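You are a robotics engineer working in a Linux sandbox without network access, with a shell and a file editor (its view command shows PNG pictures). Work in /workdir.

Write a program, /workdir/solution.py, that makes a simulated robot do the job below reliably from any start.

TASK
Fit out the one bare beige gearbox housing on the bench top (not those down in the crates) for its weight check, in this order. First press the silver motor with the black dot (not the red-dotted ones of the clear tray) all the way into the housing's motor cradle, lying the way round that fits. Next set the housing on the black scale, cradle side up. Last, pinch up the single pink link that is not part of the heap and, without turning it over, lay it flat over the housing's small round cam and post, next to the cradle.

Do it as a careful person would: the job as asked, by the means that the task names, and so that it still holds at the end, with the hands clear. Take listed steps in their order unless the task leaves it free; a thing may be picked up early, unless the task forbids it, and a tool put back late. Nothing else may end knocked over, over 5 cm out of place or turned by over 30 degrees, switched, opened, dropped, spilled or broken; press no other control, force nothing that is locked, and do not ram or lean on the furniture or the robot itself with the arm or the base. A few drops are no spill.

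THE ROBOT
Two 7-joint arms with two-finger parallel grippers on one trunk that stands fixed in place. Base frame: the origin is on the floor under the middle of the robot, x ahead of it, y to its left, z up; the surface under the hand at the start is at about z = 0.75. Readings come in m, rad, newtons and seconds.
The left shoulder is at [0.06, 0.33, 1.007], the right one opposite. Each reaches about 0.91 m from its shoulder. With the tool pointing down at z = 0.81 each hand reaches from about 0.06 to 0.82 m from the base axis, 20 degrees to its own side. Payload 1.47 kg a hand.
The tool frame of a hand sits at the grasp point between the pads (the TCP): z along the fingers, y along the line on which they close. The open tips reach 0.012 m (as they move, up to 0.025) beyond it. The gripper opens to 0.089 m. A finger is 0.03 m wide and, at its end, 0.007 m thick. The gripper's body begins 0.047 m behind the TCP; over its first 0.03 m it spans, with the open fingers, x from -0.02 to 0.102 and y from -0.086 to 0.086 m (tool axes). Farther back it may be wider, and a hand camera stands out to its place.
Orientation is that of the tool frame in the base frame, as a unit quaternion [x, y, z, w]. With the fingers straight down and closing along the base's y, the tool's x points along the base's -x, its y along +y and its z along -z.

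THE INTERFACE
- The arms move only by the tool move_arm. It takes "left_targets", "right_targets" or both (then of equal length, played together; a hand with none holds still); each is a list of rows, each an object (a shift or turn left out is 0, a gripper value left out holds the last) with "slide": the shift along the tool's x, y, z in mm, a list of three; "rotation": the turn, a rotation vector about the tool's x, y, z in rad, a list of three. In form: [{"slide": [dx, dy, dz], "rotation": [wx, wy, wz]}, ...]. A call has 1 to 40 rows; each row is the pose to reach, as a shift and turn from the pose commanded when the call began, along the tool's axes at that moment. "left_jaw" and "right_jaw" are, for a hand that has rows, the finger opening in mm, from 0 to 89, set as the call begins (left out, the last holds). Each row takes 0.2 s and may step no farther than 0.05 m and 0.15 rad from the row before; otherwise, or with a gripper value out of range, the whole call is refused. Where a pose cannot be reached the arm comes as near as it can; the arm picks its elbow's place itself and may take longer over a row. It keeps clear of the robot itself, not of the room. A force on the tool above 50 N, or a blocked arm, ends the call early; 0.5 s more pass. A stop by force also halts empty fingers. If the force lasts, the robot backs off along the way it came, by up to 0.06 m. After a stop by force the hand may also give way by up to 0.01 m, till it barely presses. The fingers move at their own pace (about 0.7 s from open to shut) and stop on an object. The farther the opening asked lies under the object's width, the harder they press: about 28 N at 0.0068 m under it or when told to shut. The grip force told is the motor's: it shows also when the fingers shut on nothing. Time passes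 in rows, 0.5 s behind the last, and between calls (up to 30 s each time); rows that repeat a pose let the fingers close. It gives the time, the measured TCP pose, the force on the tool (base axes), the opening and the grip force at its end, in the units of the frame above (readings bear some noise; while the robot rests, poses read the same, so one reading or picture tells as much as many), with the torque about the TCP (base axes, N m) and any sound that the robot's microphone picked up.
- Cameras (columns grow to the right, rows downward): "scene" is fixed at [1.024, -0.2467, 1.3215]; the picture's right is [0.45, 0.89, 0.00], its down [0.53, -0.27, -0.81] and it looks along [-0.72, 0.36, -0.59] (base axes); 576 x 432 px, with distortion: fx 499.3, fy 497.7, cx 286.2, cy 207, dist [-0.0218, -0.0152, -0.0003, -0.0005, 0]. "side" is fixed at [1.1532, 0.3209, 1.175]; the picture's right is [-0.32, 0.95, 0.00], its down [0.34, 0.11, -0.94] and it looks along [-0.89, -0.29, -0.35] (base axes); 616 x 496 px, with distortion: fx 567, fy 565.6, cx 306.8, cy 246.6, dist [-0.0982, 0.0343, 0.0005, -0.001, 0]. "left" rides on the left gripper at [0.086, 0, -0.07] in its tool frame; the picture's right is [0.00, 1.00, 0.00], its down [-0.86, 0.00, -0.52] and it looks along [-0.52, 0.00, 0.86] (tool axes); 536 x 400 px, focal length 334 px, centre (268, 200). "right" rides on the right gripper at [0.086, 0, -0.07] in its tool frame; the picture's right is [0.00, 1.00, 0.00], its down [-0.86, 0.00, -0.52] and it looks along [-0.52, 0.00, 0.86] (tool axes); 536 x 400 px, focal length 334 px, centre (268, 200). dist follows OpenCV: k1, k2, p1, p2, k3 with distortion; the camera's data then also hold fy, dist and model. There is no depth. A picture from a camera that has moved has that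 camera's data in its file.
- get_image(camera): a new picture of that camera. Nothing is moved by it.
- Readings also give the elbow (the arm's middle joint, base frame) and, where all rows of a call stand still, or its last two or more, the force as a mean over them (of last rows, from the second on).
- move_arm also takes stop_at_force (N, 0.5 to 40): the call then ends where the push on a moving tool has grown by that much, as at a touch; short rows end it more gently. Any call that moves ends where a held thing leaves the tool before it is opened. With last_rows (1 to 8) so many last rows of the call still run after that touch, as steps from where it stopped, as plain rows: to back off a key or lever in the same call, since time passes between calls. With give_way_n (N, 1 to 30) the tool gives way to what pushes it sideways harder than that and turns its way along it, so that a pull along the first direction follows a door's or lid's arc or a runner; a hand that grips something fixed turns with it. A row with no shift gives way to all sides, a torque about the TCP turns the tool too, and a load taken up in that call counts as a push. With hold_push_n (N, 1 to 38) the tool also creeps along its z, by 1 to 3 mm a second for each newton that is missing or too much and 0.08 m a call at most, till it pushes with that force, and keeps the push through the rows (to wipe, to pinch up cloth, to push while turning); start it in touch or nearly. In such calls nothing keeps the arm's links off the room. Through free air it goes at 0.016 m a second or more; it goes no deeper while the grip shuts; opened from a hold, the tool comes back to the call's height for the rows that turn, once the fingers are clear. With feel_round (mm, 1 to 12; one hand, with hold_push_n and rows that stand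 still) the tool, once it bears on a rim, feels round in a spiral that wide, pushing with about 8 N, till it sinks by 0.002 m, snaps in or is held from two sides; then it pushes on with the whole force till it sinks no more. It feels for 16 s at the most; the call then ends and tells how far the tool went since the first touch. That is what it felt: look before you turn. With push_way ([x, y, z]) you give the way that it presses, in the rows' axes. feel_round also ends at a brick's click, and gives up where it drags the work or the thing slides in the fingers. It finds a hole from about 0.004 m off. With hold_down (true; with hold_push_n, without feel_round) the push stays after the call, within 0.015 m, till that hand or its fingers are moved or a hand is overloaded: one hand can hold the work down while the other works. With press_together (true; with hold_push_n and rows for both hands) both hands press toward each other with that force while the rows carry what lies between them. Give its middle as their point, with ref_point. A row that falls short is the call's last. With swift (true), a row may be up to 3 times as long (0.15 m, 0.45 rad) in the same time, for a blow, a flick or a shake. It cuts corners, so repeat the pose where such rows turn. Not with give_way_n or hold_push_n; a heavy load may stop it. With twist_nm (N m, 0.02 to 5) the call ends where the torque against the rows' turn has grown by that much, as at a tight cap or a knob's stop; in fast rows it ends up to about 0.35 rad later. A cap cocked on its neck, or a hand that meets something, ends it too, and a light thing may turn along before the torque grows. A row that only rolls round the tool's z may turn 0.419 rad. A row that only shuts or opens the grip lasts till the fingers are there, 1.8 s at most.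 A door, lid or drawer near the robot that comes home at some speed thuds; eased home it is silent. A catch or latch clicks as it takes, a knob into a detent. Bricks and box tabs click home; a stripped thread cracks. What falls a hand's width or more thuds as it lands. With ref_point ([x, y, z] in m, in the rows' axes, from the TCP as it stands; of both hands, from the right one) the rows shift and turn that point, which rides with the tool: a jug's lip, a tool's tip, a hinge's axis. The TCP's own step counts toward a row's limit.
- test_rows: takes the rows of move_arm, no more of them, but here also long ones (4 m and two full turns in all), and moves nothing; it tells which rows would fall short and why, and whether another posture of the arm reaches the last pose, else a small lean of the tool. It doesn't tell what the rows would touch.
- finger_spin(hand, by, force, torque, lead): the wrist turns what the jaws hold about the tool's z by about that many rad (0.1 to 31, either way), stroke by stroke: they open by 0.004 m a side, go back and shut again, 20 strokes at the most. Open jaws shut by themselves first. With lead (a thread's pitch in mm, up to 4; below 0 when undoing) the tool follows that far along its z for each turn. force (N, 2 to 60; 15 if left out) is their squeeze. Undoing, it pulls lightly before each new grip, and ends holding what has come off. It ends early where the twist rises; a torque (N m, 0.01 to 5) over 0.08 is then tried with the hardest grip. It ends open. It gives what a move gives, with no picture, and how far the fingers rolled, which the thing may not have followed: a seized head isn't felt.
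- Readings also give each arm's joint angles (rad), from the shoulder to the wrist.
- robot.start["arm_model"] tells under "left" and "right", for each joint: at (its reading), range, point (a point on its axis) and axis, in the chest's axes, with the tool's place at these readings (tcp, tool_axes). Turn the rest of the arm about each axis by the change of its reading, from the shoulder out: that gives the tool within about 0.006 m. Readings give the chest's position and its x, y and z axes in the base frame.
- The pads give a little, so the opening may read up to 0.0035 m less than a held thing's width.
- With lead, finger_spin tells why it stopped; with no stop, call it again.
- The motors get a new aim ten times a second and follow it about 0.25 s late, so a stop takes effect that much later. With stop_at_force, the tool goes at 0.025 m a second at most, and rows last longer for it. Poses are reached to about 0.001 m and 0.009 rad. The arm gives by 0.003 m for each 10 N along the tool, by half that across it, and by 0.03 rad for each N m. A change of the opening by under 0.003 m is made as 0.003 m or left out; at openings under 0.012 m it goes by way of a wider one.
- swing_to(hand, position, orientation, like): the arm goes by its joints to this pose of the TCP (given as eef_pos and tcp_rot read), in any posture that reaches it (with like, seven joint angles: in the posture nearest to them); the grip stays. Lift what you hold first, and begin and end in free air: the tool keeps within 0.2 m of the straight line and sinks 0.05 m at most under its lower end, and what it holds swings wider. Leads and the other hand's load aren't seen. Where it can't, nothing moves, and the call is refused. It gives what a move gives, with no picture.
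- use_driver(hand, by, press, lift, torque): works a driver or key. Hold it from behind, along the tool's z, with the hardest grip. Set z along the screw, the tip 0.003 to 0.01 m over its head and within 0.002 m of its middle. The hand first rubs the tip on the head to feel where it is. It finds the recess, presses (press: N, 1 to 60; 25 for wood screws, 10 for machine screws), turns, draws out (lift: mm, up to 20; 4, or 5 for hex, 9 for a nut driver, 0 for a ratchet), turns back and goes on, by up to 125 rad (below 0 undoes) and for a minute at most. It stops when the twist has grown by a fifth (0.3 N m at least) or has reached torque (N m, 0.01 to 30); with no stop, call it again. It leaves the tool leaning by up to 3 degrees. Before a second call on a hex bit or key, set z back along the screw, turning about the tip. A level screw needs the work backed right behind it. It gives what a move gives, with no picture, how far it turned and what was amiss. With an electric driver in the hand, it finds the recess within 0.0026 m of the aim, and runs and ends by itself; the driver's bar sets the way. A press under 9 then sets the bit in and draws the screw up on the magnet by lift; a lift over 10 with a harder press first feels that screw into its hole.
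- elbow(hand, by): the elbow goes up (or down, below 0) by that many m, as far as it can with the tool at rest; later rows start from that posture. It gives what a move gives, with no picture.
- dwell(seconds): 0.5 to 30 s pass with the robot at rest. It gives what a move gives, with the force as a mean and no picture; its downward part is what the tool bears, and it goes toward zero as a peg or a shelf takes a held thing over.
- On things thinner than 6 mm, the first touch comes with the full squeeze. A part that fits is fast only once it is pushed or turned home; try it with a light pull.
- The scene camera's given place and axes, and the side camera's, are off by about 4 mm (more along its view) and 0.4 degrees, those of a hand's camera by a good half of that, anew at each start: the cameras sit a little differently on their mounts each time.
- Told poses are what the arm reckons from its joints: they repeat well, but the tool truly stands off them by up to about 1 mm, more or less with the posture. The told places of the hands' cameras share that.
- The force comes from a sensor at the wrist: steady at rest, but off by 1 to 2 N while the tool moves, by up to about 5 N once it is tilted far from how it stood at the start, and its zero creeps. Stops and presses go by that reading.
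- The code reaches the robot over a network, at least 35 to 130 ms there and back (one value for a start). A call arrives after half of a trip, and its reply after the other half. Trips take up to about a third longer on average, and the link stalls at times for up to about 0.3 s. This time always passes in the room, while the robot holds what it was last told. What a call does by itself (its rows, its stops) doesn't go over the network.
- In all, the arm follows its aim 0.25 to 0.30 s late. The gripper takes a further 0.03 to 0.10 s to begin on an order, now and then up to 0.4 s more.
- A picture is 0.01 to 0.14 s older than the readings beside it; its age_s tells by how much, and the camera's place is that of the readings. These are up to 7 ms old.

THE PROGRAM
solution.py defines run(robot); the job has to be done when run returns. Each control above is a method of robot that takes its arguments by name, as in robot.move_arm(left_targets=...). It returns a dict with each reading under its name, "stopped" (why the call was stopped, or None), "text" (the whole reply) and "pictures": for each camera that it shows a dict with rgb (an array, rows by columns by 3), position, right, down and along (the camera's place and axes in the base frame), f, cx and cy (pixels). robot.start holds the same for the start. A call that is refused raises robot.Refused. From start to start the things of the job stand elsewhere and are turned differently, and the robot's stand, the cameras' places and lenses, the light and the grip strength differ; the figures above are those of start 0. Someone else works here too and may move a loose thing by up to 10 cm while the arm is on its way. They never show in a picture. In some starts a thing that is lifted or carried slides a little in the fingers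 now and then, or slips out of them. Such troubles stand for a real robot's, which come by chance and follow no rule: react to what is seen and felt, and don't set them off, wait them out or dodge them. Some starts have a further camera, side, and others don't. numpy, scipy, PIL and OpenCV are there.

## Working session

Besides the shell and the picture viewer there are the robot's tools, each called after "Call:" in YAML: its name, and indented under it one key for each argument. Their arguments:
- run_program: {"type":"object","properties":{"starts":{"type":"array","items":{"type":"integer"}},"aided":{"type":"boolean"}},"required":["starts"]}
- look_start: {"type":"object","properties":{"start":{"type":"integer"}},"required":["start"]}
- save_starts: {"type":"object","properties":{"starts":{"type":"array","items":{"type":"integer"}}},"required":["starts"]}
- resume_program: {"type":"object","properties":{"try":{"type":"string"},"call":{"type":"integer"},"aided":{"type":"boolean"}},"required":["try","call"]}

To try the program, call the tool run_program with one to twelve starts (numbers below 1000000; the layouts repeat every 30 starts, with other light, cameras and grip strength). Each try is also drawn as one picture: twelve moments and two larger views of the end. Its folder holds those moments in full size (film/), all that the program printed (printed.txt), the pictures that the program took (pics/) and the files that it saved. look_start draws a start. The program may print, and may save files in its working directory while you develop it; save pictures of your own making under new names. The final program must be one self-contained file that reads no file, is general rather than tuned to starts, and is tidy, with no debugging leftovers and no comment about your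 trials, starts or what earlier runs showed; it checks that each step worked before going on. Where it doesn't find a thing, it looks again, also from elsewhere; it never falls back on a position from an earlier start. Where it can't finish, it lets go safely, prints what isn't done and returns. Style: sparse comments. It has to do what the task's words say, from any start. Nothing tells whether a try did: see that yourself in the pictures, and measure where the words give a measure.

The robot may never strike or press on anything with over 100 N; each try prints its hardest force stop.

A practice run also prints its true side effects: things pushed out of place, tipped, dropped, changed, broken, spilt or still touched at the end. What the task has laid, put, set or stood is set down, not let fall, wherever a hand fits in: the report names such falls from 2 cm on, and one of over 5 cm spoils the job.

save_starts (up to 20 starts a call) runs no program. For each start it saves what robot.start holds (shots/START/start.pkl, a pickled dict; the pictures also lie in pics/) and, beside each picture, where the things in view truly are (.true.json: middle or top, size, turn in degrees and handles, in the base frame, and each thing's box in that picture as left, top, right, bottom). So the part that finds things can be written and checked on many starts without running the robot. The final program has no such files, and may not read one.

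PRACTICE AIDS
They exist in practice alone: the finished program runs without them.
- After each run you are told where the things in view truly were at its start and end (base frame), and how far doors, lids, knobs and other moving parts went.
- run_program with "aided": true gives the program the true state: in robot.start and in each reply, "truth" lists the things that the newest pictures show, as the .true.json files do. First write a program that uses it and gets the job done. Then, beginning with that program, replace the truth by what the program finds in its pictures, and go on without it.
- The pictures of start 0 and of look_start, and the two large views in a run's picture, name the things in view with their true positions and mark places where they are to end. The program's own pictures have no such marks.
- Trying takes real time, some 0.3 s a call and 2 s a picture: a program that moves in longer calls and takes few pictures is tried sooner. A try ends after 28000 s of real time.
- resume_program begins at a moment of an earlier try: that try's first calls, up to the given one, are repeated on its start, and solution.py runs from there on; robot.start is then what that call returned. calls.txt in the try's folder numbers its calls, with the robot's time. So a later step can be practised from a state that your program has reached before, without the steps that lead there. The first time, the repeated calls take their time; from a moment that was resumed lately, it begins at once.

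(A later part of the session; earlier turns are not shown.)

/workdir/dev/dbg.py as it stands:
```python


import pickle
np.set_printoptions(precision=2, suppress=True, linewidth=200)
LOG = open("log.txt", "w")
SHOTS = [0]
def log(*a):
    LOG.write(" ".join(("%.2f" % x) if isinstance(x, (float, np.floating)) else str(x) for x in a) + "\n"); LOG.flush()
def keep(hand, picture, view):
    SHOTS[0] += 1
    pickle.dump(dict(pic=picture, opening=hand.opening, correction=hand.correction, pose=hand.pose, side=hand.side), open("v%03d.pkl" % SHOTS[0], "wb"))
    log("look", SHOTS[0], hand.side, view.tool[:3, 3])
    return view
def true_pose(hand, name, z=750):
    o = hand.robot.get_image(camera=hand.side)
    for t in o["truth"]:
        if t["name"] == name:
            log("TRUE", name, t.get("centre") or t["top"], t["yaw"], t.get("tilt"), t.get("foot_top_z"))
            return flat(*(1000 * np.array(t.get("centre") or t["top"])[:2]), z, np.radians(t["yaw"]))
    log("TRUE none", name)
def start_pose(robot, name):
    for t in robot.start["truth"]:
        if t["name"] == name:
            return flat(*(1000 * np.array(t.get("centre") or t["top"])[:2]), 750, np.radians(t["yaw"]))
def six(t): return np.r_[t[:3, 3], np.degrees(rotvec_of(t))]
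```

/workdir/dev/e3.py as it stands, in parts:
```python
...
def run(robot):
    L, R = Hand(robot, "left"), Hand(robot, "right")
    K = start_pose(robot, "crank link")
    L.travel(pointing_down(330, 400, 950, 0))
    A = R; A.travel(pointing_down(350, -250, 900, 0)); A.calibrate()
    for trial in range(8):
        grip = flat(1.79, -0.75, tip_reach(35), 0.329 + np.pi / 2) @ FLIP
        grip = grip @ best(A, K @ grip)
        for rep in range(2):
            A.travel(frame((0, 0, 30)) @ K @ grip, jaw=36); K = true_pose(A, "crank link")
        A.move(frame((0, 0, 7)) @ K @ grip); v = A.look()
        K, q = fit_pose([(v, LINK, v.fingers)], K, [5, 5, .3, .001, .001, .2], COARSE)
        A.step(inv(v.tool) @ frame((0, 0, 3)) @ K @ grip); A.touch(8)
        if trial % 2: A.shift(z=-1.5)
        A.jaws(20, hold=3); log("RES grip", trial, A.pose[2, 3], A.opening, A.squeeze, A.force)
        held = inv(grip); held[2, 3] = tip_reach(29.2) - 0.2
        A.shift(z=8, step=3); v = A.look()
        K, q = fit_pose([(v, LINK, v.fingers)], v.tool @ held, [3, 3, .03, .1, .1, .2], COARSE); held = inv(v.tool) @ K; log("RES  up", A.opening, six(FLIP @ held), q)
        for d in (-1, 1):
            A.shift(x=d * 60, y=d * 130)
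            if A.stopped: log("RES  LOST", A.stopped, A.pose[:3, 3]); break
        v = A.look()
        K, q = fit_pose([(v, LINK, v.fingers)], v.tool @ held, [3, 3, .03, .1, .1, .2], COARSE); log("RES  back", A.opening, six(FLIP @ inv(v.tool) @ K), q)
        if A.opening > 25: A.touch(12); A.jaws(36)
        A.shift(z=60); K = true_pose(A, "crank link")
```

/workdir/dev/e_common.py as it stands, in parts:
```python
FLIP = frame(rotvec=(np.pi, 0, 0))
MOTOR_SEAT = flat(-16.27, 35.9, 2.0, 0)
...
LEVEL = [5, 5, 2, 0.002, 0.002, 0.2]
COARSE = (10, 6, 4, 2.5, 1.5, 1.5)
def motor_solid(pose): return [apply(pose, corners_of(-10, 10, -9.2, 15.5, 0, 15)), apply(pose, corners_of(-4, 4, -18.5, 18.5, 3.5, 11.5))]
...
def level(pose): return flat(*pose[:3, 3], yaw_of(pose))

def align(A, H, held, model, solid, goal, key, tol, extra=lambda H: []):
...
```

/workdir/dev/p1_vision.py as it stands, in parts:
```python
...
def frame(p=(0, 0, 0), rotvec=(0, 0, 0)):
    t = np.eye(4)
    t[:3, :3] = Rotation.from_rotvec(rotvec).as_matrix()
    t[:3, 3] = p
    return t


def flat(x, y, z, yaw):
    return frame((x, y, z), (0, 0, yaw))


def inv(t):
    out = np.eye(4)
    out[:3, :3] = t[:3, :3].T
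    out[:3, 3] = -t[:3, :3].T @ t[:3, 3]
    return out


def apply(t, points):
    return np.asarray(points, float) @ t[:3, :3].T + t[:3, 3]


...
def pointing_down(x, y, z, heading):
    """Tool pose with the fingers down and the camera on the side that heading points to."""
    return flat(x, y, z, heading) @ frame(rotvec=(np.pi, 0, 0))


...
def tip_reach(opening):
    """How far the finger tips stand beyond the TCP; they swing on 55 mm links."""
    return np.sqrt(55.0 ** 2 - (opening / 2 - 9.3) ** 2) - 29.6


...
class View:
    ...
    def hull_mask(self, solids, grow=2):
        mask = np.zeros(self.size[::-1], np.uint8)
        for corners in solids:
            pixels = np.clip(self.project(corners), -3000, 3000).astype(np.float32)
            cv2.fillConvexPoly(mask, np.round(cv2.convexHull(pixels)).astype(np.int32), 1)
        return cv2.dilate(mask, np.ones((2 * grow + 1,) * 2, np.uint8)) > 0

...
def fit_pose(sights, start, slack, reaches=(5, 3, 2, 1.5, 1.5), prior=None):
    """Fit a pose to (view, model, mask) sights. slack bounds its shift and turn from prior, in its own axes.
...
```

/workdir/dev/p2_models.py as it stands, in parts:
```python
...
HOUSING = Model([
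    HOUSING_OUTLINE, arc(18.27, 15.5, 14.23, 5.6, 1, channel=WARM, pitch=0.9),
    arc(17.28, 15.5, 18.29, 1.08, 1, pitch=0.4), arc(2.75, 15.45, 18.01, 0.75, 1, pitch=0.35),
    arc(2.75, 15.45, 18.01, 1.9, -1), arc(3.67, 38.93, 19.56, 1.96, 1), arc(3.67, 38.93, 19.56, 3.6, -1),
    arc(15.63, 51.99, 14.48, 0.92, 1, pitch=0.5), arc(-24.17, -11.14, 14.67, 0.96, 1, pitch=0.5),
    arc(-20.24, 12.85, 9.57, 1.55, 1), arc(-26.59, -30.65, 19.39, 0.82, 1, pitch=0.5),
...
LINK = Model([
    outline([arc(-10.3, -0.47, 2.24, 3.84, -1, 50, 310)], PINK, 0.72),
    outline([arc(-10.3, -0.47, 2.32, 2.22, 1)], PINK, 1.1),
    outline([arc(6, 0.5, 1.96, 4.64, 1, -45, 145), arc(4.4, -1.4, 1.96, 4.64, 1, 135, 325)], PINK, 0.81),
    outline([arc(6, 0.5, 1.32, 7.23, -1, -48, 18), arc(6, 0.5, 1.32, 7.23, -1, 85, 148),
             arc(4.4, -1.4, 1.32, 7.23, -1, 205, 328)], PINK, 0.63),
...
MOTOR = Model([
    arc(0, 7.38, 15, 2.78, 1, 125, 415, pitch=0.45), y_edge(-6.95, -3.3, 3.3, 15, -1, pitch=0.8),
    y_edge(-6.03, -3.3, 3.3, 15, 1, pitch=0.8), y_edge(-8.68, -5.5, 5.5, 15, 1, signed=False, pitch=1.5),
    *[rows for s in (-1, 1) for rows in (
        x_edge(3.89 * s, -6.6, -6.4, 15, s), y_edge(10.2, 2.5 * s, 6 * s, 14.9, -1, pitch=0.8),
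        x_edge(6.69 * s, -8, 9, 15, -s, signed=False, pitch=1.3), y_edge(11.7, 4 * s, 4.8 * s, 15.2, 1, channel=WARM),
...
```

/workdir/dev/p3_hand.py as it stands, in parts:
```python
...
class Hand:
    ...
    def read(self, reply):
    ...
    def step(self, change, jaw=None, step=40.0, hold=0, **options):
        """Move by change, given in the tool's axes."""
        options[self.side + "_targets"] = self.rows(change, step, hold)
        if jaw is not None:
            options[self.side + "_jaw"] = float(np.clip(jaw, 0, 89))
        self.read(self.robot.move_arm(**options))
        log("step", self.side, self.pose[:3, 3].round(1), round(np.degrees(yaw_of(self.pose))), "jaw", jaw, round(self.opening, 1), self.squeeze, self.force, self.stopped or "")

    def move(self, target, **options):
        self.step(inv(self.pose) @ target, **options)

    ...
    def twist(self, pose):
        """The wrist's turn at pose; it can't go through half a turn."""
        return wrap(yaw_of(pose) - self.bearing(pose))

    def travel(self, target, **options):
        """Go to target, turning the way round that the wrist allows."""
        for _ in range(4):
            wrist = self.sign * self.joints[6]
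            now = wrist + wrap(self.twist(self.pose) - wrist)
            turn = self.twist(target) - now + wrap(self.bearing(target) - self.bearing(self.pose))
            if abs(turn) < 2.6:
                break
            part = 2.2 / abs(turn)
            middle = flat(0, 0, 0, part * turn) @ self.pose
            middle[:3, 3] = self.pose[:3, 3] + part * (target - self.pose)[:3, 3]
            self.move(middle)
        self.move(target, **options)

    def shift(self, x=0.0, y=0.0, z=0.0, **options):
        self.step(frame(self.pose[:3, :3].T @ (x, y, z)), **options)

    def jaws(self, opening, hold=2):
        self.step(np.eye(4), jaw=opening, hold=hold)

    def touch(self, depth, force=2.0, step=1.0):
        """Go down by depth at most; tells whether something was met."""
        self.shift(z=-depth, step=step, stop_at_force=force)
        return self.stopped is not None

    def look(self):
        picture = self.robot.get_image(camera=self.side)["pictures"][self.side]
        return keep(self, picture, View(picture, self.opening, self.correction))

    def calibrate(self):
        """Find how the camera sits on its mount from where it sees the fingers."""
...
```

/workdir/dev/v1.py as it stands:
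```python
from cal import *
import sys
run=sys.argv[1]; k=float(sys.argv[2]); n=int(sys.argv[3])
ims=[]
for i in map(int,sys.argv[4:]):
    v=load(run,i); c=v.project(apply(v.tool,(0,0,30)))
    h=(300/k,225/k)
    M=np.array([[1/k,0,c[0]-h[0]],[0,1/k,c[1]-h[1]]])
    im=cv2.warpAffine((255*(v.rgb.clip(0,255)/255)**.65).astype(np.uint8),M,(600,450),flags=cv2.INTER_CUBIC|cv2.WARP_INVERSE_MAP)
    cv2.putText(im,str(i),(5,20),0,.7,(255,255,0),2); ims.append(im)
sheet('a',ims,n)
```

```bash
cd /workdir/dev; python v1.py 013_start0 3 3 3 4 5; grep -B12 -m1 "RES grip" ../runs/013_start0/log.txt | cut -c1-150; python - <<'EOF'
s=open('e3.py').read()
a=s.index('        for d in (-1, 1):'); b=s.index('        if A.opening > 25')
s=s[:a]+'''        for mode in ("rest", "slow", "fast", "slow", "fast", "spin"):
            if A.opening < 25: break
            if mode == "rest": A.read(robot.dwell(seconds=8))
            for d in (-1, 1):
                if mode == "rest": break
                if mode == "spin": A.step(flat(0, 0, 0, d * 0.8))
                else: A.shift(x=d * 60, y=d * 130, step=40 if mode == "fast" else 10)
                if A.stopped: log("RES  LOST", A.stopped[:20], A.pose[:3, 3]); break
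            v = A.look()
            K, q = fit_pose([(v, LINK, v.fingers)], v.tool @ held, [3, 3, .03, .1, .1, .2], COARSE); held = inv(v.tool) @ K; log("RES  ", mode, A.opening, six(FLIP @ held)[[0, 5]], q)
'''+s[b:]
s=s.replace('range(8)','range(4)').replace('if trial % 2: A.shift','A.shift')
open('e3.py','w').write(s)
EOF
cat p1_vision.py p2_models.py dbg.py p3_hand.py e_common.py e3.py > ../solution.py
```

```text
step right [ 350.3 -250.2  900.5] 0 jaw 20 19.60 0.10 [-0.1  0.1 -0.2] 
look 2 right [ 350.16 -250.38  900.52]
calibrated [-0.   -0.24 -0.06] [-3.19  0.68 -1.55] 0.76
step right [358.5  55.5 804.7] 135 jaw 36 35.60 0.00 [ 0.  -0.1  0.1] 
TRUE crank link [0.34, -0.027, 0.752] -142.00 0 [0.75, 0.753]
step right [337.9 -27.5 804.3] 147 jaw 36 35.60 0.00 [-0.3  0.   0. ] 
TRUE crank link [0.34, -0.027, 0.752] -142.00 0 [0.75, 0.753]
step right [338.5 -27.4 782.4] 147 jaw None 35.60 0.10 [-0.2 -0.1 -0.2] 
look 3 right [338.8  -27.5  782.85]
step right [337.3 -28.7 777.4] 147 jaw None 35.60 0.10 [-0.3  0.   0.1] 
step right [337.7 -28.  774.8] 147 jaw None 35.60 0.10 [0.1 0.4 0.4] stopped in row 5 (right hand): the force on the tool changed by as much as was as
step right [338.7 -27.2 778.4] 146 jaw 20 20.80 1.20 [ 0.3 -0.2  2.3] 
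RES grip 0 778.40 20.80 1.20 [ 0.3 -0.2  2.3]
```

View /workdir/dev/a.png

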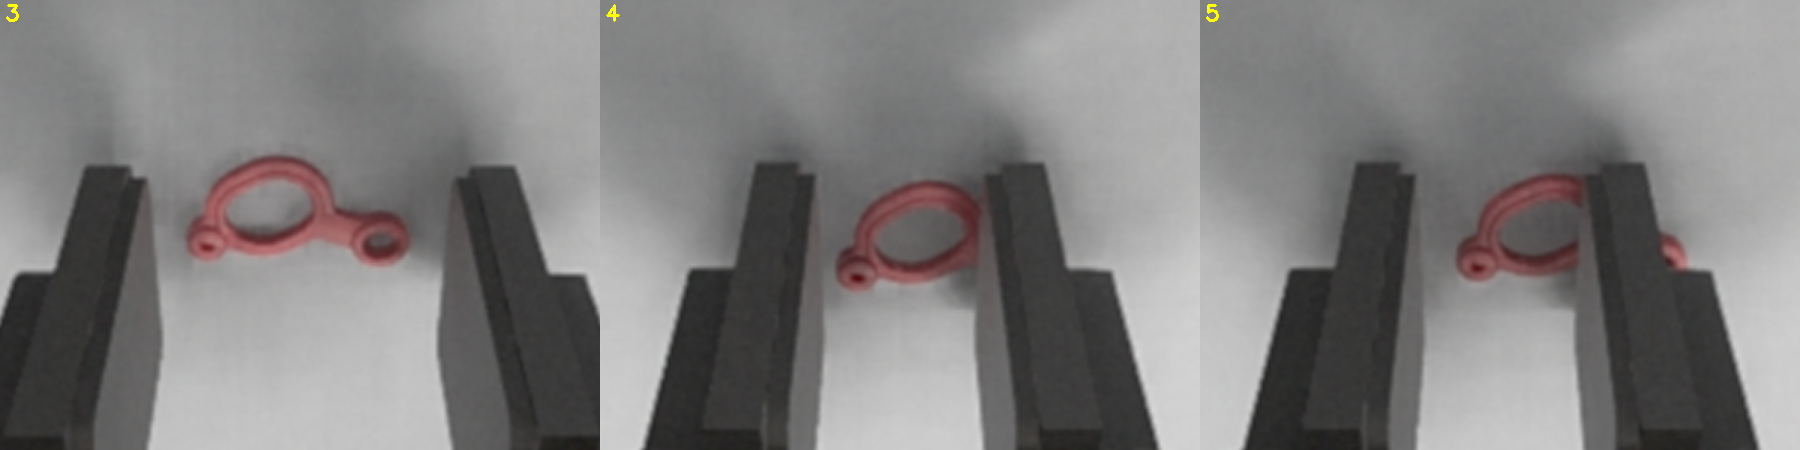

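Call:
run_program:
  starts: [0,13,21]
  aided: true

```text
start 0: the program ran to its end; ended at 177 s after 121 calls; force stops 0; side effects: none; picture: runs/014_start0/film.png
truly, at the start (base frame, m): bare housing middle [0.428, 0.337, 0.761], turned 81.0 degrees; parts scale pan top [0.577, -0.07, 0.768], turned 90.0 degrees; crank link middle [0.36, 0.056, 0.752], turned -154.0 degrees; cam and post top [0.415, 0.354, 0.765], turned 81.0 degrees; black-dotted motor middle [0.443, 0.08, 0.757], turned 90.0 degrees; parts scale middle [0.595, -0.07, 0.759], turned 90.0 degrees; reject dish middle [0.54, 0.135, 0.762], turned 90.0 degrees; parts scale tare button middle [0.681, -0.015, 0.769], slid to -0.0 (shut 0.0, open 0.002); marker pen middle [0.61, 0.13, 0.759], turned 102.0 degrees; rubber stamp middle [0.65, -0.22, 0.789], turned -180.0 degrees; toy motor middle [0.727, 0.106, 0.772], turned 91.0 degrees; piece counter middle [0.75, 0.015, 0.759], turned 90.0 degrees; toy motor middle [0.726, 0.131, 0.772], turned 92.0 degrees; count key middle [0.768, 0.006, 0.768], slid to -0.0 (shut 0.0, open 0.002); zero key middle [0.768, 0.03, 0.768], slid to -0.0 (shut 0.0, open 0.002); toy motor middle [0.725, 0.156, 0.772], turned 91.0 degrees
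truly, at the end (base frame, m): bare housing middle [0.428, 0.337, 0.761], turned 81.0 degrees; parts scale pan top [0.577, -0.07, 0.768], turned 90.0 degrees; crank link middle [0.302, -0.084, 0.752], turned 68.0 degrees; cam and post top [0.415, 0.354, 0.765], turned 81.0 degrees; black-dotted motor middle [0.443, 0.08, 0.757], turned 90.0 degrees; parts scale middle [0.595, -0.07, 0.759], turned 90.0 degrees; reject dish middle [0.54, 0.135, 0.762], turned 90.0 degrees; marker pen middle [0.61, 0.13, 0.759], turned 102.0 degrees; rubber stamp middle [0.65, -0.22, 0.789], turned -180.0 degrees; parts scale tare button middle [0.681, -0.015, 0.769], slid to -0.0 (shut 0.0, open 0.002); ink pad middle [0.575, -0.325, 0.758], turned 90.0 degrees; motor cover middle [0.682, 0.55, 0.756], turned 165.0 degrees; screw tray middle [0.615, 0.675, 0.758], turned 93.0 degrees
truly, parts that move: parts scale tare button slides from 0 (shut) to 2 (open) mm: -0 at the start, -0 to -0 on the way, -0 at the end; count key slides from 0 (shut) to 2 (open) mm: -0 at the start, -0 to -0 on the way, -0 at the end; zero key slides from 0 (shut) to 2 (open) mm: -0 at the start, -0 to -0 on the way, -0 at the end; contact arm turns from -4 (shut) to 100 (open) degrees: 100 at the start, 100 to 100 on the way, 100 at the end

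start 13: the program ran to its end; ended at 205 s after 140 calls; force stops 0; side effects: none; picture: runs/014_start13/film.png
truly, at the start (base frame, m): bare housing middle [0.391, 0.18, 0.761], turned -59.0 degrees; parts scale pan top [0.577, -0.07, 0.768], turned 90.0 degrees; crank link middle [0.333, 0.028, 0.752], turned 97.0 degrees; cam and post top [0.412, 0.176, 0.765], turned -59.0 degrees; parts scale middle [0.595, -0.07, 0.759], turned 90.0 degrees; reject dish middle [0.54, 0.135, 0.762], turned 90.0 degrees; rubber stamp middle [0.65, -0.22, 0.789], turned -180.0 degrees; black-dotted motor middle [0.443, 0.08, 0.757], turned 90.0 degrees; marker pen middle [0.61, 0.13, 0.759], turned 102.0 degrees; ink pad middle [0.575, -0.325, 0.758], turned 90.0 degrees; parts scale tare button middle [0.681, -0.015, 0.769], slid to -0.0 (shut 0.0, open 0.002); toy motor middle [0.725, 0.182, 0.772], turned 92.0 degrees; toy motor middle [0.725, 0.156, 0.772], turned 91.0 degrees; toy motor middle [0.726, 0.132, 0.772], turned 93.0 degrees; toy motor middle [0.727, 0.107, 0.772], turned 92.0 degrees; toy motor middle [0.767, 0.208, 0.772], turned 91.0 degrees
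truly, at the end (base frame, m): bare housing middle [0.391, 0.18, 0.761], turned -59.0 degrees; parts scale pan top [0.577, -0.07, 0.768], turned 90.0 degrees; crank link middle [0.329, 0.03, 0.752], turned 96.0 degrees; cam and post top [0.412, 0.176, 0.765], turned -59.0 degrees; black-dotted motor middle [0.443, 0.08, 0.757], turned 90.0 degrees; reject dish middle [0.54, 0.135, 0.762], turned 90.0 degrees; parts scale middle [0.595, -0.07, 0.759], turned 90.0 degrees; marker pen middle [0.61, 0.13, 0.759], turned 102.0 degrees; parts scale tare button middle [0.681, -0.015, 0.769], slid to -0.0 (shut 0.0, open 0.002); toy motor middle [0.727, 0.107, 0.772], turned 92.0 degrees; toy motor middle [0.726, 0.132, 0.772], turned 93.0 degrees; rubber stamp middle [0.65, -0.22, 0.789], turned -180.0 degrees; toy motor middle [0.725, 0.156, 0.772], turned 91.0 degrees; toy motor middle [0.725, 0.182, 0.772], turned 92.0 degrees; piece counter middle [0.75, 0.015, 0.759], turned 90.0 degrees; motor cover middle [0.682, 0.551, 0.756], turned 165.0 degrees
truly, parts that move: parts scale tare button slides from 0 (shut) to 2 (open) mm: -0 at the start, -0 to -0 on the way, -0 at the end; contact arm turns from -4 (shut) to 100 (open) degrees: 100 at the start, 100 to 100 on the way, 100 at the end; count key slides from 0 (shut) to 2 (open) mm: -0 at the start, -0 to -0 on the way, -0 at the end; zero key slides from 0 (shut) to 2 (open) mm: -0 at the start, -0 to -0 on the way, -0 at the end

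start 21: the program ran to its end; ended at 188 s after 125 calls; force stops 0; side effects: none; picture: runs/014_start21/film.png
truly, at the start (base frame, m): bare housing middle [0.427, 0.103, 0.761], turned 70.0 degrees; parts scale pan top [0.627, -0.12, 0.768], turned 90.0 degrees; crank link middle [0.414, -0.025, 0.752], turned -150.0 degrees; cam and post top [0.417, 0.122, 0.765], turned 70.0 degrees; reject dish middle [0.59, 0.085, 0.762], turned 90.0 degrees; marker pen middle [0.66, 0.08, 0.759], turned 102.0 degrees; black-dotted motor middle [0.493, 0.03, 0.757], turned 90.0 degrees; toy motor middle [0.775, 0.132, 0.772], turned 92.0 degrees; toy motor middle [0.775, 0.107, 0.772], turned 91.0 degrees; toy motor middle [0.776, 0.082, 0.772], turned 93.0 degrees; toy motor middle [0.817, 0.158, 0.772], turned 91.0 degrees; toy motor middle [0.777, 0.057, 0.772], turned 92.0 degrees; toy motor middle [0.818, 0.133, 0.772], turned 92.0 degrees; toy motor middle [0.818, 0.108, 0.772], turned 91.0 degrees; toy motor middle [0.819, 0.083, 0.772], turned 93.0 degrees; parts scale middle [0.645, -0.12, 0.759], turned 90.0 degrees
truly, at the end (base frame, m): bare housing middle [0.427, 0.103, 0.761], turned 70.0 degrees; parts scale pan top [0.627, -0.12, 0.768], turned 90.0 degrees; crank link middle [0.554, -0.24, 0.752], turned 71.0 degrees; cam and post top [0.417, 0.122, 0.765], turned 70.0 degrees; rubber stamp middle [0.7, -0.27, 0.789], turned -180.0 degrees; parts scale middle [0.645, -0.12, 0.759], turned 90.0 degrees; ink pad middle [0.625, -0.375, 0.758], turned 90.0 degrees; parts scale tare button middle [0.731, -0.065, 0.769], slid to -0.0 (shut 0.0, open 0.002); black-dotted motor middle [0.493, 0.03, 0.757], turned 90.0 degrees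; motor tester plug middle [0.8, -0.45, 0.802], turned 90.0 degrees; piece counter middle [0.8, -0.035, 0.759], turned 90.0 degrees; reject dish middle [0.59, 0.085, 0.762], turned 90.0 degrees; count key middle [0.818, -0.044, 0.768], slid to -0.0 (shut 0.0, open 0.002); motor tester cord middle [0.873, -0.348, 0.765]; marker pen middle [0.66, 0.08, 0.759], turned 102.0 degrees; zero key middle [0.818, -0.02, 0.768], slid to -0.0 (shut 0.0, open 0.002)
truly, parts that move: parts scale tare button slides from 0 (shut) to 2 (open) mm: -0 at the start, -0 to -0 on the way, -0 at the end; zero key slides from 0 (shut) to 2 (open) mm: -0 at the start, -0 to -0 on the way, -0 at the end; count key slides from 0 (shut) to 2 (open) mm: -0 at the start, -0 to -0 on the way, -0 at the end
```

```bash
cd /workdir/runs/; grep -hE "RES|calib" 014_start{0,13,21}/log.txt | cut -c4-200 | sed 's/  */ /g' | paste -sd'|' | sed 's/| grip/\ngrip/g; s/|ibrated/\n\ncal/g'
```

```text
ibrated [-0. -0.24 -0.06] [-3.19 0.68 -1.55] 0.76
grip 0 774.80 29.10 24.10 [-0.8 -1.2 5. ]| up 29.10 [ -0.51 -0.93 -24.94 1.96 -0.6 69.44] 0.89| rest 29.10 [-0.55 69.71] 0.91| slow 29.10 [ 0.41 68.01] 0.90| fast 29.10 [ 0.47 68.28] 0.88| slow 29.10 [ 0.51 67.88] 0.86| fast 29.10 [ 0.37 65.57] 0.87| spin 29.10 [ 0.32 65.96] 0.88
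grip 1 774.90 29.10 22.20 [-1.2 -1.4 4.8]| up 29.10 [ -1.33 -0.83 -24.95 1.92 0.29 71.04] 0.91| rest 29.10 [-1.34 71.29] 0.90| slow 29.10 [ 0.3 65.73] 0.84| fast 18.40 [ 5.04 72.24] 0.18
grip 2 774.80 29.10 21.90 [-0.5 -1.9 4.8]| up 29.10 [ -1.2 -0.84 -24.94 1.39 1.85 71.34] 0.79| rest 29.10 [-1.2 71.58] 0.82| slow 29.10 [ 1.17 67.01] 0.82| fast 29.10 [ 1.14 66.33] 0.82| slow 29.10 [ 1.1 66.21] 0.81| fast 28.80 [-1.42 57.39] 0.85| spin 28.80 [-1.35 56.93] 0.82
grip 3 775.00 29.10 24.20 [-0.5 -0.6 3.5]| up 29.10 [ -1.75 -0.79 -24.94 2.24 1.9 71.52] 0.83| rest 29.10 [-1.72 71.23] 0.83| slow 29.10 [-1.71 71.54] 0.78| fast 29.10 [ 0.07 70.06] 0.83| LOST stopped in row 2 (ri [306.6 -68. 780.5]| slow 19.60 [ 0.43 43.17] 0.20

cal [ 0.37 -1.09 1.55] [-0.22 -0.47 -4.23] 0.76
grip 0 775.10 29.20 26.50 [1.2 0. 2.9]| up 29.20 [ -1.89 -0.91 -24.94 0.54 2.72 71.55] 0.78| rest 29.20 [-1.96 71.09] 0.78| slow 29.20 [-1.85 72.91] 0.77| fast 29.20 [-1.92 72.85] 0.78| slow 29.20 [-1.98 71.38] 0.85| fast 29.20 [-1.94 70.68] 0.79| spin 29.20 [-2. 72.26] 0.76
grip 1 775.10 29.20 23.00 [-0.6 -0.7 4.9]| up 29.20 [ -1.86 -0.94 -24.94 0.64 3.35 71.64] 0.75| rest 29.20 [-1.73 71.66] 0.74| slow 29.20 [-1.89 71.77] 0.76| fast 29.20 [-1.89 71.43] 0.78| slow 29.20 [-1.89 72.21] 0.78| fast 29.20 [-1.89 72.12] 0.72| spin 29.20 [-1.93 71.42] 0.78
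grip 2 774.90 29.20 23.40 [-0.4 0.4 3.9]| up 29.20 [ -0.81 -1.01 -24.94 0.74 1.55 70.49] 0.80| rest 29.20 [-0.76 71.02] 0.80| slow 29.20 [-0.72 71.67] 0.83| fast 29.20 [-0.86 70.42] 0.80| slow 29.20 [-0.92 70.28] 0.77| fast 29.20 [-0.9 70.64] 0.84| spin 29.20 [-0.93 69.99] 0.77
grip 3 774.90 29.20 25.80 [-1.2 -1.5 4.8]| up 29.20 [ -1.74 -0.97 -24.94 0.37 1.26 70.97] 0.79| rest 29.20 [-1.76 71.31] 0.72| slow 29.20 [-1.76 70.63] 0.79| fast 29.20 [-1.82 70.72] 0.79| slow 29.20 [-1.75 71.64] 0.76| fast 29.20 [-1.71 71.85] 0.73| spin 29.20 [-1.84 71.62] 0.82

cal [0.19 0.09 2.27] [-1.04 -0.59 1.08] 0.54
grip 0 775.30 29.30 24.10 [0.2 0.2 2.9]| up 29.30 [ 1.59 1. -24.94 -0.26 1.35 -109.43] 0.71| rest 29.30 [ 1.61 -109.42] 0.69| slow 29.30 [ 1.64 -111.28] 0.71| fast 29.30 [ 0.57 -110.09] 0.75| slow 29.30 [ 0.55 -110.05] 0.73| fast 29.30 [ 0.33 -113.85] 0.80| spin 29.30 [ 0.39 -113.9 ] 0.76
grip 1 775.20 29.30 22.60 [-1.3 -0.8 5.4]| up 29.30 [ 1.98 1. -24.94 -0.97 0. -108.88] 0.77| rest 29.30 [ 1.95 -108.99] 0.79| LOST stopped in row 13 (r [ 361.1 -132.8 780.8]| slow 18.40 [ 1.95 -108.99] 0.00
grip 2 775.10 29.30 24.90 [-1.6 -0.5 5.3]| up 29.30 [ -1.73 -0.96 -24.94 1.39 2.14 70.69] 0.82| rest 29.30 [-1.77 70.58] 0.80| slow 29.30 [-1.72 70.72] 0.84| fast 29.30 [-1.74 70.9 ] 0.86| slow 29.30 [-0.65 70.23] 0.88| fast 29.30 [-0.62 71.63] 0.86| spin 29.30 [-0.74 66. ] 0.81
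grip 3 775.20 29.30 25.90 [ 0.2 -0.4 4. ]| up 29.30 [ -1.58 -0.87 -24.94 1.47 1.36 70.88] 0.84| rest 29.30 [-1.58 71.09] 0.79| slow 29.30 [-1.57 70.75] 0.81| fast 29.30 [ 0.15 70.89] 0.83| slow 29.30 [ 0.12 71.18] 0.80| fast 29.30 [ 0.12 71.32] 0.85| spin 29.30 [ 0.14 71.48] 0.82
```

```bash
cd /workdir/dev; cat > e4.py <<'EOF'
def best(A, *poses):
    return min((np.eye(4), flat(0, 0, 0, np.pi)), key=lambda f: max(abs(A.twist(p @ f)) for p in poses))
def run(robot):
    L, R = Hand(robot, "left"), Hand(robot, "right")
    H, M, K = (start_pose(robot, n) for n in ("bare housing", "black-dotted motor", "crank link"))
    R.travel(pointing_down(330, -400, 950, 0))
    A = L; A.travel(pointing_down(350, 250, 900, 0)); A.calibrate()
    grip = flat(0, 0, 5.5 + tip_reach(37), 0) @ FLIP
    grip = grip @ best(A, M @ grip, H @ MOTOR_SEAT @ grip)
    A.travel(frame((0, 0, 40)) @ M @ grip, jaw=48); M = true_pose(A, "black-dotted motor")
    A.move(frame((0, 0, 18)) @ M @ grip); v = A.look()
    M, q = fit_pose([(v, MOTOR, v.fingers)], M, [5, 5, .3, .001, .001, .2], COARSE); log("RES motor", six(M), q)
    A.step(inv(v.tool) @ M @ grip, step=10, stop_at_force=4); A.jaws(34, hold=3); log("RES grip", A.opening, A.squeeze, A.force)
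    v = A.look(); M, q = fit_pose([(v, MOTOR, v.fingers)], M, [5, 5, .3, .05, .05, .2], COARSE); held = inv(v.tool) @ M; log("RES held", six(FLIP @ held), q)
    A.shift(z=40)
    for rep in range(2):
        A.travel(frame((0, 0, 35)) @ H @ MOTOR_SEAT @ inv(held)); H = true_pose(A, "bare housing")
    def rel():
        nonlocal H, held
        v = A.look()
        P, q2 = fit_pose([(v, MOTOR, v.fingers)], v.tool @ held, [3, 3, .03, .03, .03, .2]); held = inv(v.tool) @ P
        H, q = fit_pose([(v, HOUSING, v.fingers | v.hull_mask(motor_solid(P)))], level(H), LEVEL)
        return six(inv(H) @ P), apply(inv(H) @ P, (0, 3, 0)), H[:3, 3]
    for dy in (0, 0.2, 0.4, 0.6, 0.8, 1.0, -0.2, 0.1, 0.3, 0.5):
        H, held = align(A, H, held, MOTOR, motor_solid, frame((0, dy, 11.5)) @ MOTOR_SEAT, (0, 3, 0), 0.15)
        a = rel()
        A.touch(5); log("WIN", dy, bool(A.stopped), a[1], a[2], "->", *rel())
        A.shift(z=-1.5); log("WIN    push", A.force, *rel())
        A.shift(z=6)
EOF
cat p1_vision.py p2_models.py dbg.py p3_hand.py e_common.py e4.py > ../solution.py
```

```text
(no output)
```

Call:
run_program:
  starts: [13]
  aided: true

```text
start 13: the program ran to its end; ended at 110 s after 185 calls; force stops 0; side effects: suspect motor is still touched; picture: runs/015_start13/film.png
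truly, at the start (base frame, m): bare housing middle [0.391, 0.18, 0.761], turned -59.0 degrees; parts scale pan top [0.577, -0.07, 0.768], turned 90.0 degrees; crank link middle [0.333, 0.028, 0.752], turned 97.0 degrees; cam and post top [0.412, 0.176, 0.765], turned -59.0 degrees; parts scale middle [0.595, -0.07, 0.759], turned 90.0 degrees; reject dish middle [0.54, 0.135, 0.762], turned 90.0 degrees; rubber stamp middle [0.65, -0.22, 0.789], turned -180.0 degrees; black-dotted motor middle [0.443, 0.08, 0.757], turned 90.0 degrees; marker pen middle [0.61, 0.13, 0.759], turned 102.0 degrees; ink pad middle [0.575, -0.325, 0.758], turned 90.0 degrees; parts scale tare button middle [0.681, -0.015, 0.769], slid to -0.0 (shut 0.0, open 0.002); toy motor middle [0.725, 0.182, 0.772], turned 92.0 degrees; toy motor middle [0.725, 0.156, 0.772], turned 91.0 degrees; toy motor middle [0.726, 0.132, 0.772], turned 93.0 degrees; toy motor middle [0.727, 0.107, 0.772], turned 92.0 degrees; toy motor middle [0.767, 0.208, 0.772], turned 91.0 degrees
truly, at the end (base frame, m): bare housing middle [0.391, 0.178, 0.761], turned -58.0 degrees; parts scale pan top [0.577, -0.07, 0.768], turned 90.0 degrees; crank link middle [0.333, 0.028, 0.752], turned 97.0 degrees; cam and post top [0.412, 0.174, 0.765], turned -58.0 degrees; black-dotted motor middle [0.415, 0.211, 0.774], turned -58.0 degrees; reject dish middle [0.54, 0.135, 0.762], turned 90.0 degrees; marker pen middle [0.61, 0.13, 0.759], turned 102.0 degrees; toy motor middle [0.725, 0.182, 0.772], turned 92.0 degrees; toy motor middle [0.725, 0.156, 0.772], turned 91.0 degrees; toy motor middle [0.726, 0.132, 0.772], turned 93.0 degrees; toy motor middle [0.727, 0.107, 0.772], turned 92.0 degrees; parts scale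 middle [0.595, -0.07, 0.759], turned 90.0 degrees; ink pad middle [0.575, -0.325, 0.758], turned 90.0 degrees; toy motor middle [0.767, 0.208, 0.772], turned 91.0 degrees; parts scale tare button middle [0.681, -0.015, 0.769], slid to -0.0 (shut 0.0, open 0.002); toy motor middle [0.768, 0.183, 0.772], turned 92.0 degrees
truly, parts that move: parts scale tare button slides from 0 (shut) to 2 (open) mm: -0 at the start, -0 to -0 on the way, -0 at the end
```

```bash
cd /workdir/runs/; grep -hE "WIN|grip|calib" 015_start13/log.txt | cut -c4-200 | sed 's/  */ /g'; grep -c align 015_start13/log.txt
```

```text
ibrated [-0.72 -2.97 0.08] [-3.62 0.54 1.88] 0.77
 grip 36.40 18.00 [ 0. 0. -0.1]
 0 True [-16.2 38.76 12.96] [390.98 180.01 749.21] -> [-16.3 35.69 10.78 0.23 -0.63 -0.82] [-16.26 38.69 10.79] [390.76 179.74 749.39]
 push [ 0.1 0.2 -0.1] [-16.12 35.85 9.63 0.31 -0.69 -0.81] [-16.08 38.85 9.65] [391.08 179.77 749.53]
 0.20 False [-16.33 38.85 14.12] [390.88 179.8 749.01] -> [-16.73 35.9 9.07 1.43 -1.1 -0.19] [-16.72 38.9 9.15] [390.91 179.78 749.33]
 push [-0.7 0.2 2.9] [-16.63 35.97 8.55 1.4 -1.09 -0.1 ] [-16.62 38.97 8.62] [391.02 179.6 749.52]
 0.40 True [-16.28 39.37 12.83] [390.94 179.61 749.27] -> [-16.05 36.63 11.2 1.22 -1.99 -0.3 ] [-16.03 39.63 11.26] [391.23 179.27 749.13]
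 push [ 0.8 -0.2 1.9] [-16.1 36.71 11.05 1.47 -1.95 -0.64] [-16.07 39.71 11.13] [390.86 179.2 749.2 ]
 0.60 True [-16.16 39.54 13.25] [390.85 179.23 749.01] -> [-16.68 36.31 10.89 2.16 -1.22 0.3 ] [-16.7 39.3 11. ] [391.18 179.02 749.34]
 push [-0.3 0. 2.5] [-16.48 36.43 10.89 2.19 -1.18 0.36] [-16.5 39.42 11.01] [391.17 179.02 749.22]
 0.80 True [-16.38 39.73 13.67] [391.01 179.18 749.32] -> [-16.47 36.66 11.09 1.64 -0.42 0.18] [-16.48 39.66 11.18] [391.22 178.95 749.06]
 push [-0.4 0. 2.5] [-16.44 36.73 11.06 1.76 -0.38 0.12] [-16.45 39.73 11.15] [391.47 178.91 749.08]
 1.00 True [-16.4 39.89 13.48] [391.44 178.67 749.14] -> [-16.34 36.92 11.88 0.67 -0.66 0.25] [-16.35 39.92 11.91] [391.55 178.49 749.17]
 push [0.4 0.2 2. ] [-16.75 36.43 11.1 0.22 -0.37 0.87] [-16.8 39.43 11.11] [391.77 178.45 748.96]
 -0.20 True [-16.38 38.61 13.64] [391.42 178.46 749.14] -> [-16.48 35.68 8.91 -0.02 0.69 -0.23] [-16.47 38.68 8.91] [391.54 178.38 749.05]
 push [0.1 0.3 1.8] [-16.24 35.78 8.71 -0.24 0.57 -0.2 ] [-16.23 38.78 8.69] [391.54 178.32 749.05]
 0.10 True [-16.33 39.26 13.13] [391.57 178.35 749.24] -> [-16.71 36.03 11.14 0.22 0.95 -0.04] [-16.71 39.03 11.15] [391.47 178.33 749.14]
 push [-0.5 0.4 2.5] [-16.72 36.12 11.11 0.5 1.04 -0.06] [-16.71 39.12 11.14] [391.57 178.3 749.15]
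 0.30 True [-16.32 39.25 13.56] [391.6 178.11 749.15] -> [-16.44 36.3 11.49 -1.18 0.25 -0.16] [-16.44 39.3 11.43] [391.68 178.33 749.19]
 push [-0.2 0.1 2.4] [-16.32 36.44 11.36 -1.14 0.26 0.01] [-16.32 39.44 11.3 ] [391.82 178.3 749.32]
 0.50 True [-16.3 39.44 13.66] [391.14 177.91 749.33] -> [-16.41 36.45 11.62 -2.37 0.09 -0.01] [-16.41 39.45 11.49] [391.26 178.19 749.28]
 push [-0.2 0.1 2.7] [-16.26 36.52 11.59 -2.35 -0.07 0.18] [-16.26 39.52 11.46] [391.43 178.17 749.24]
57
```

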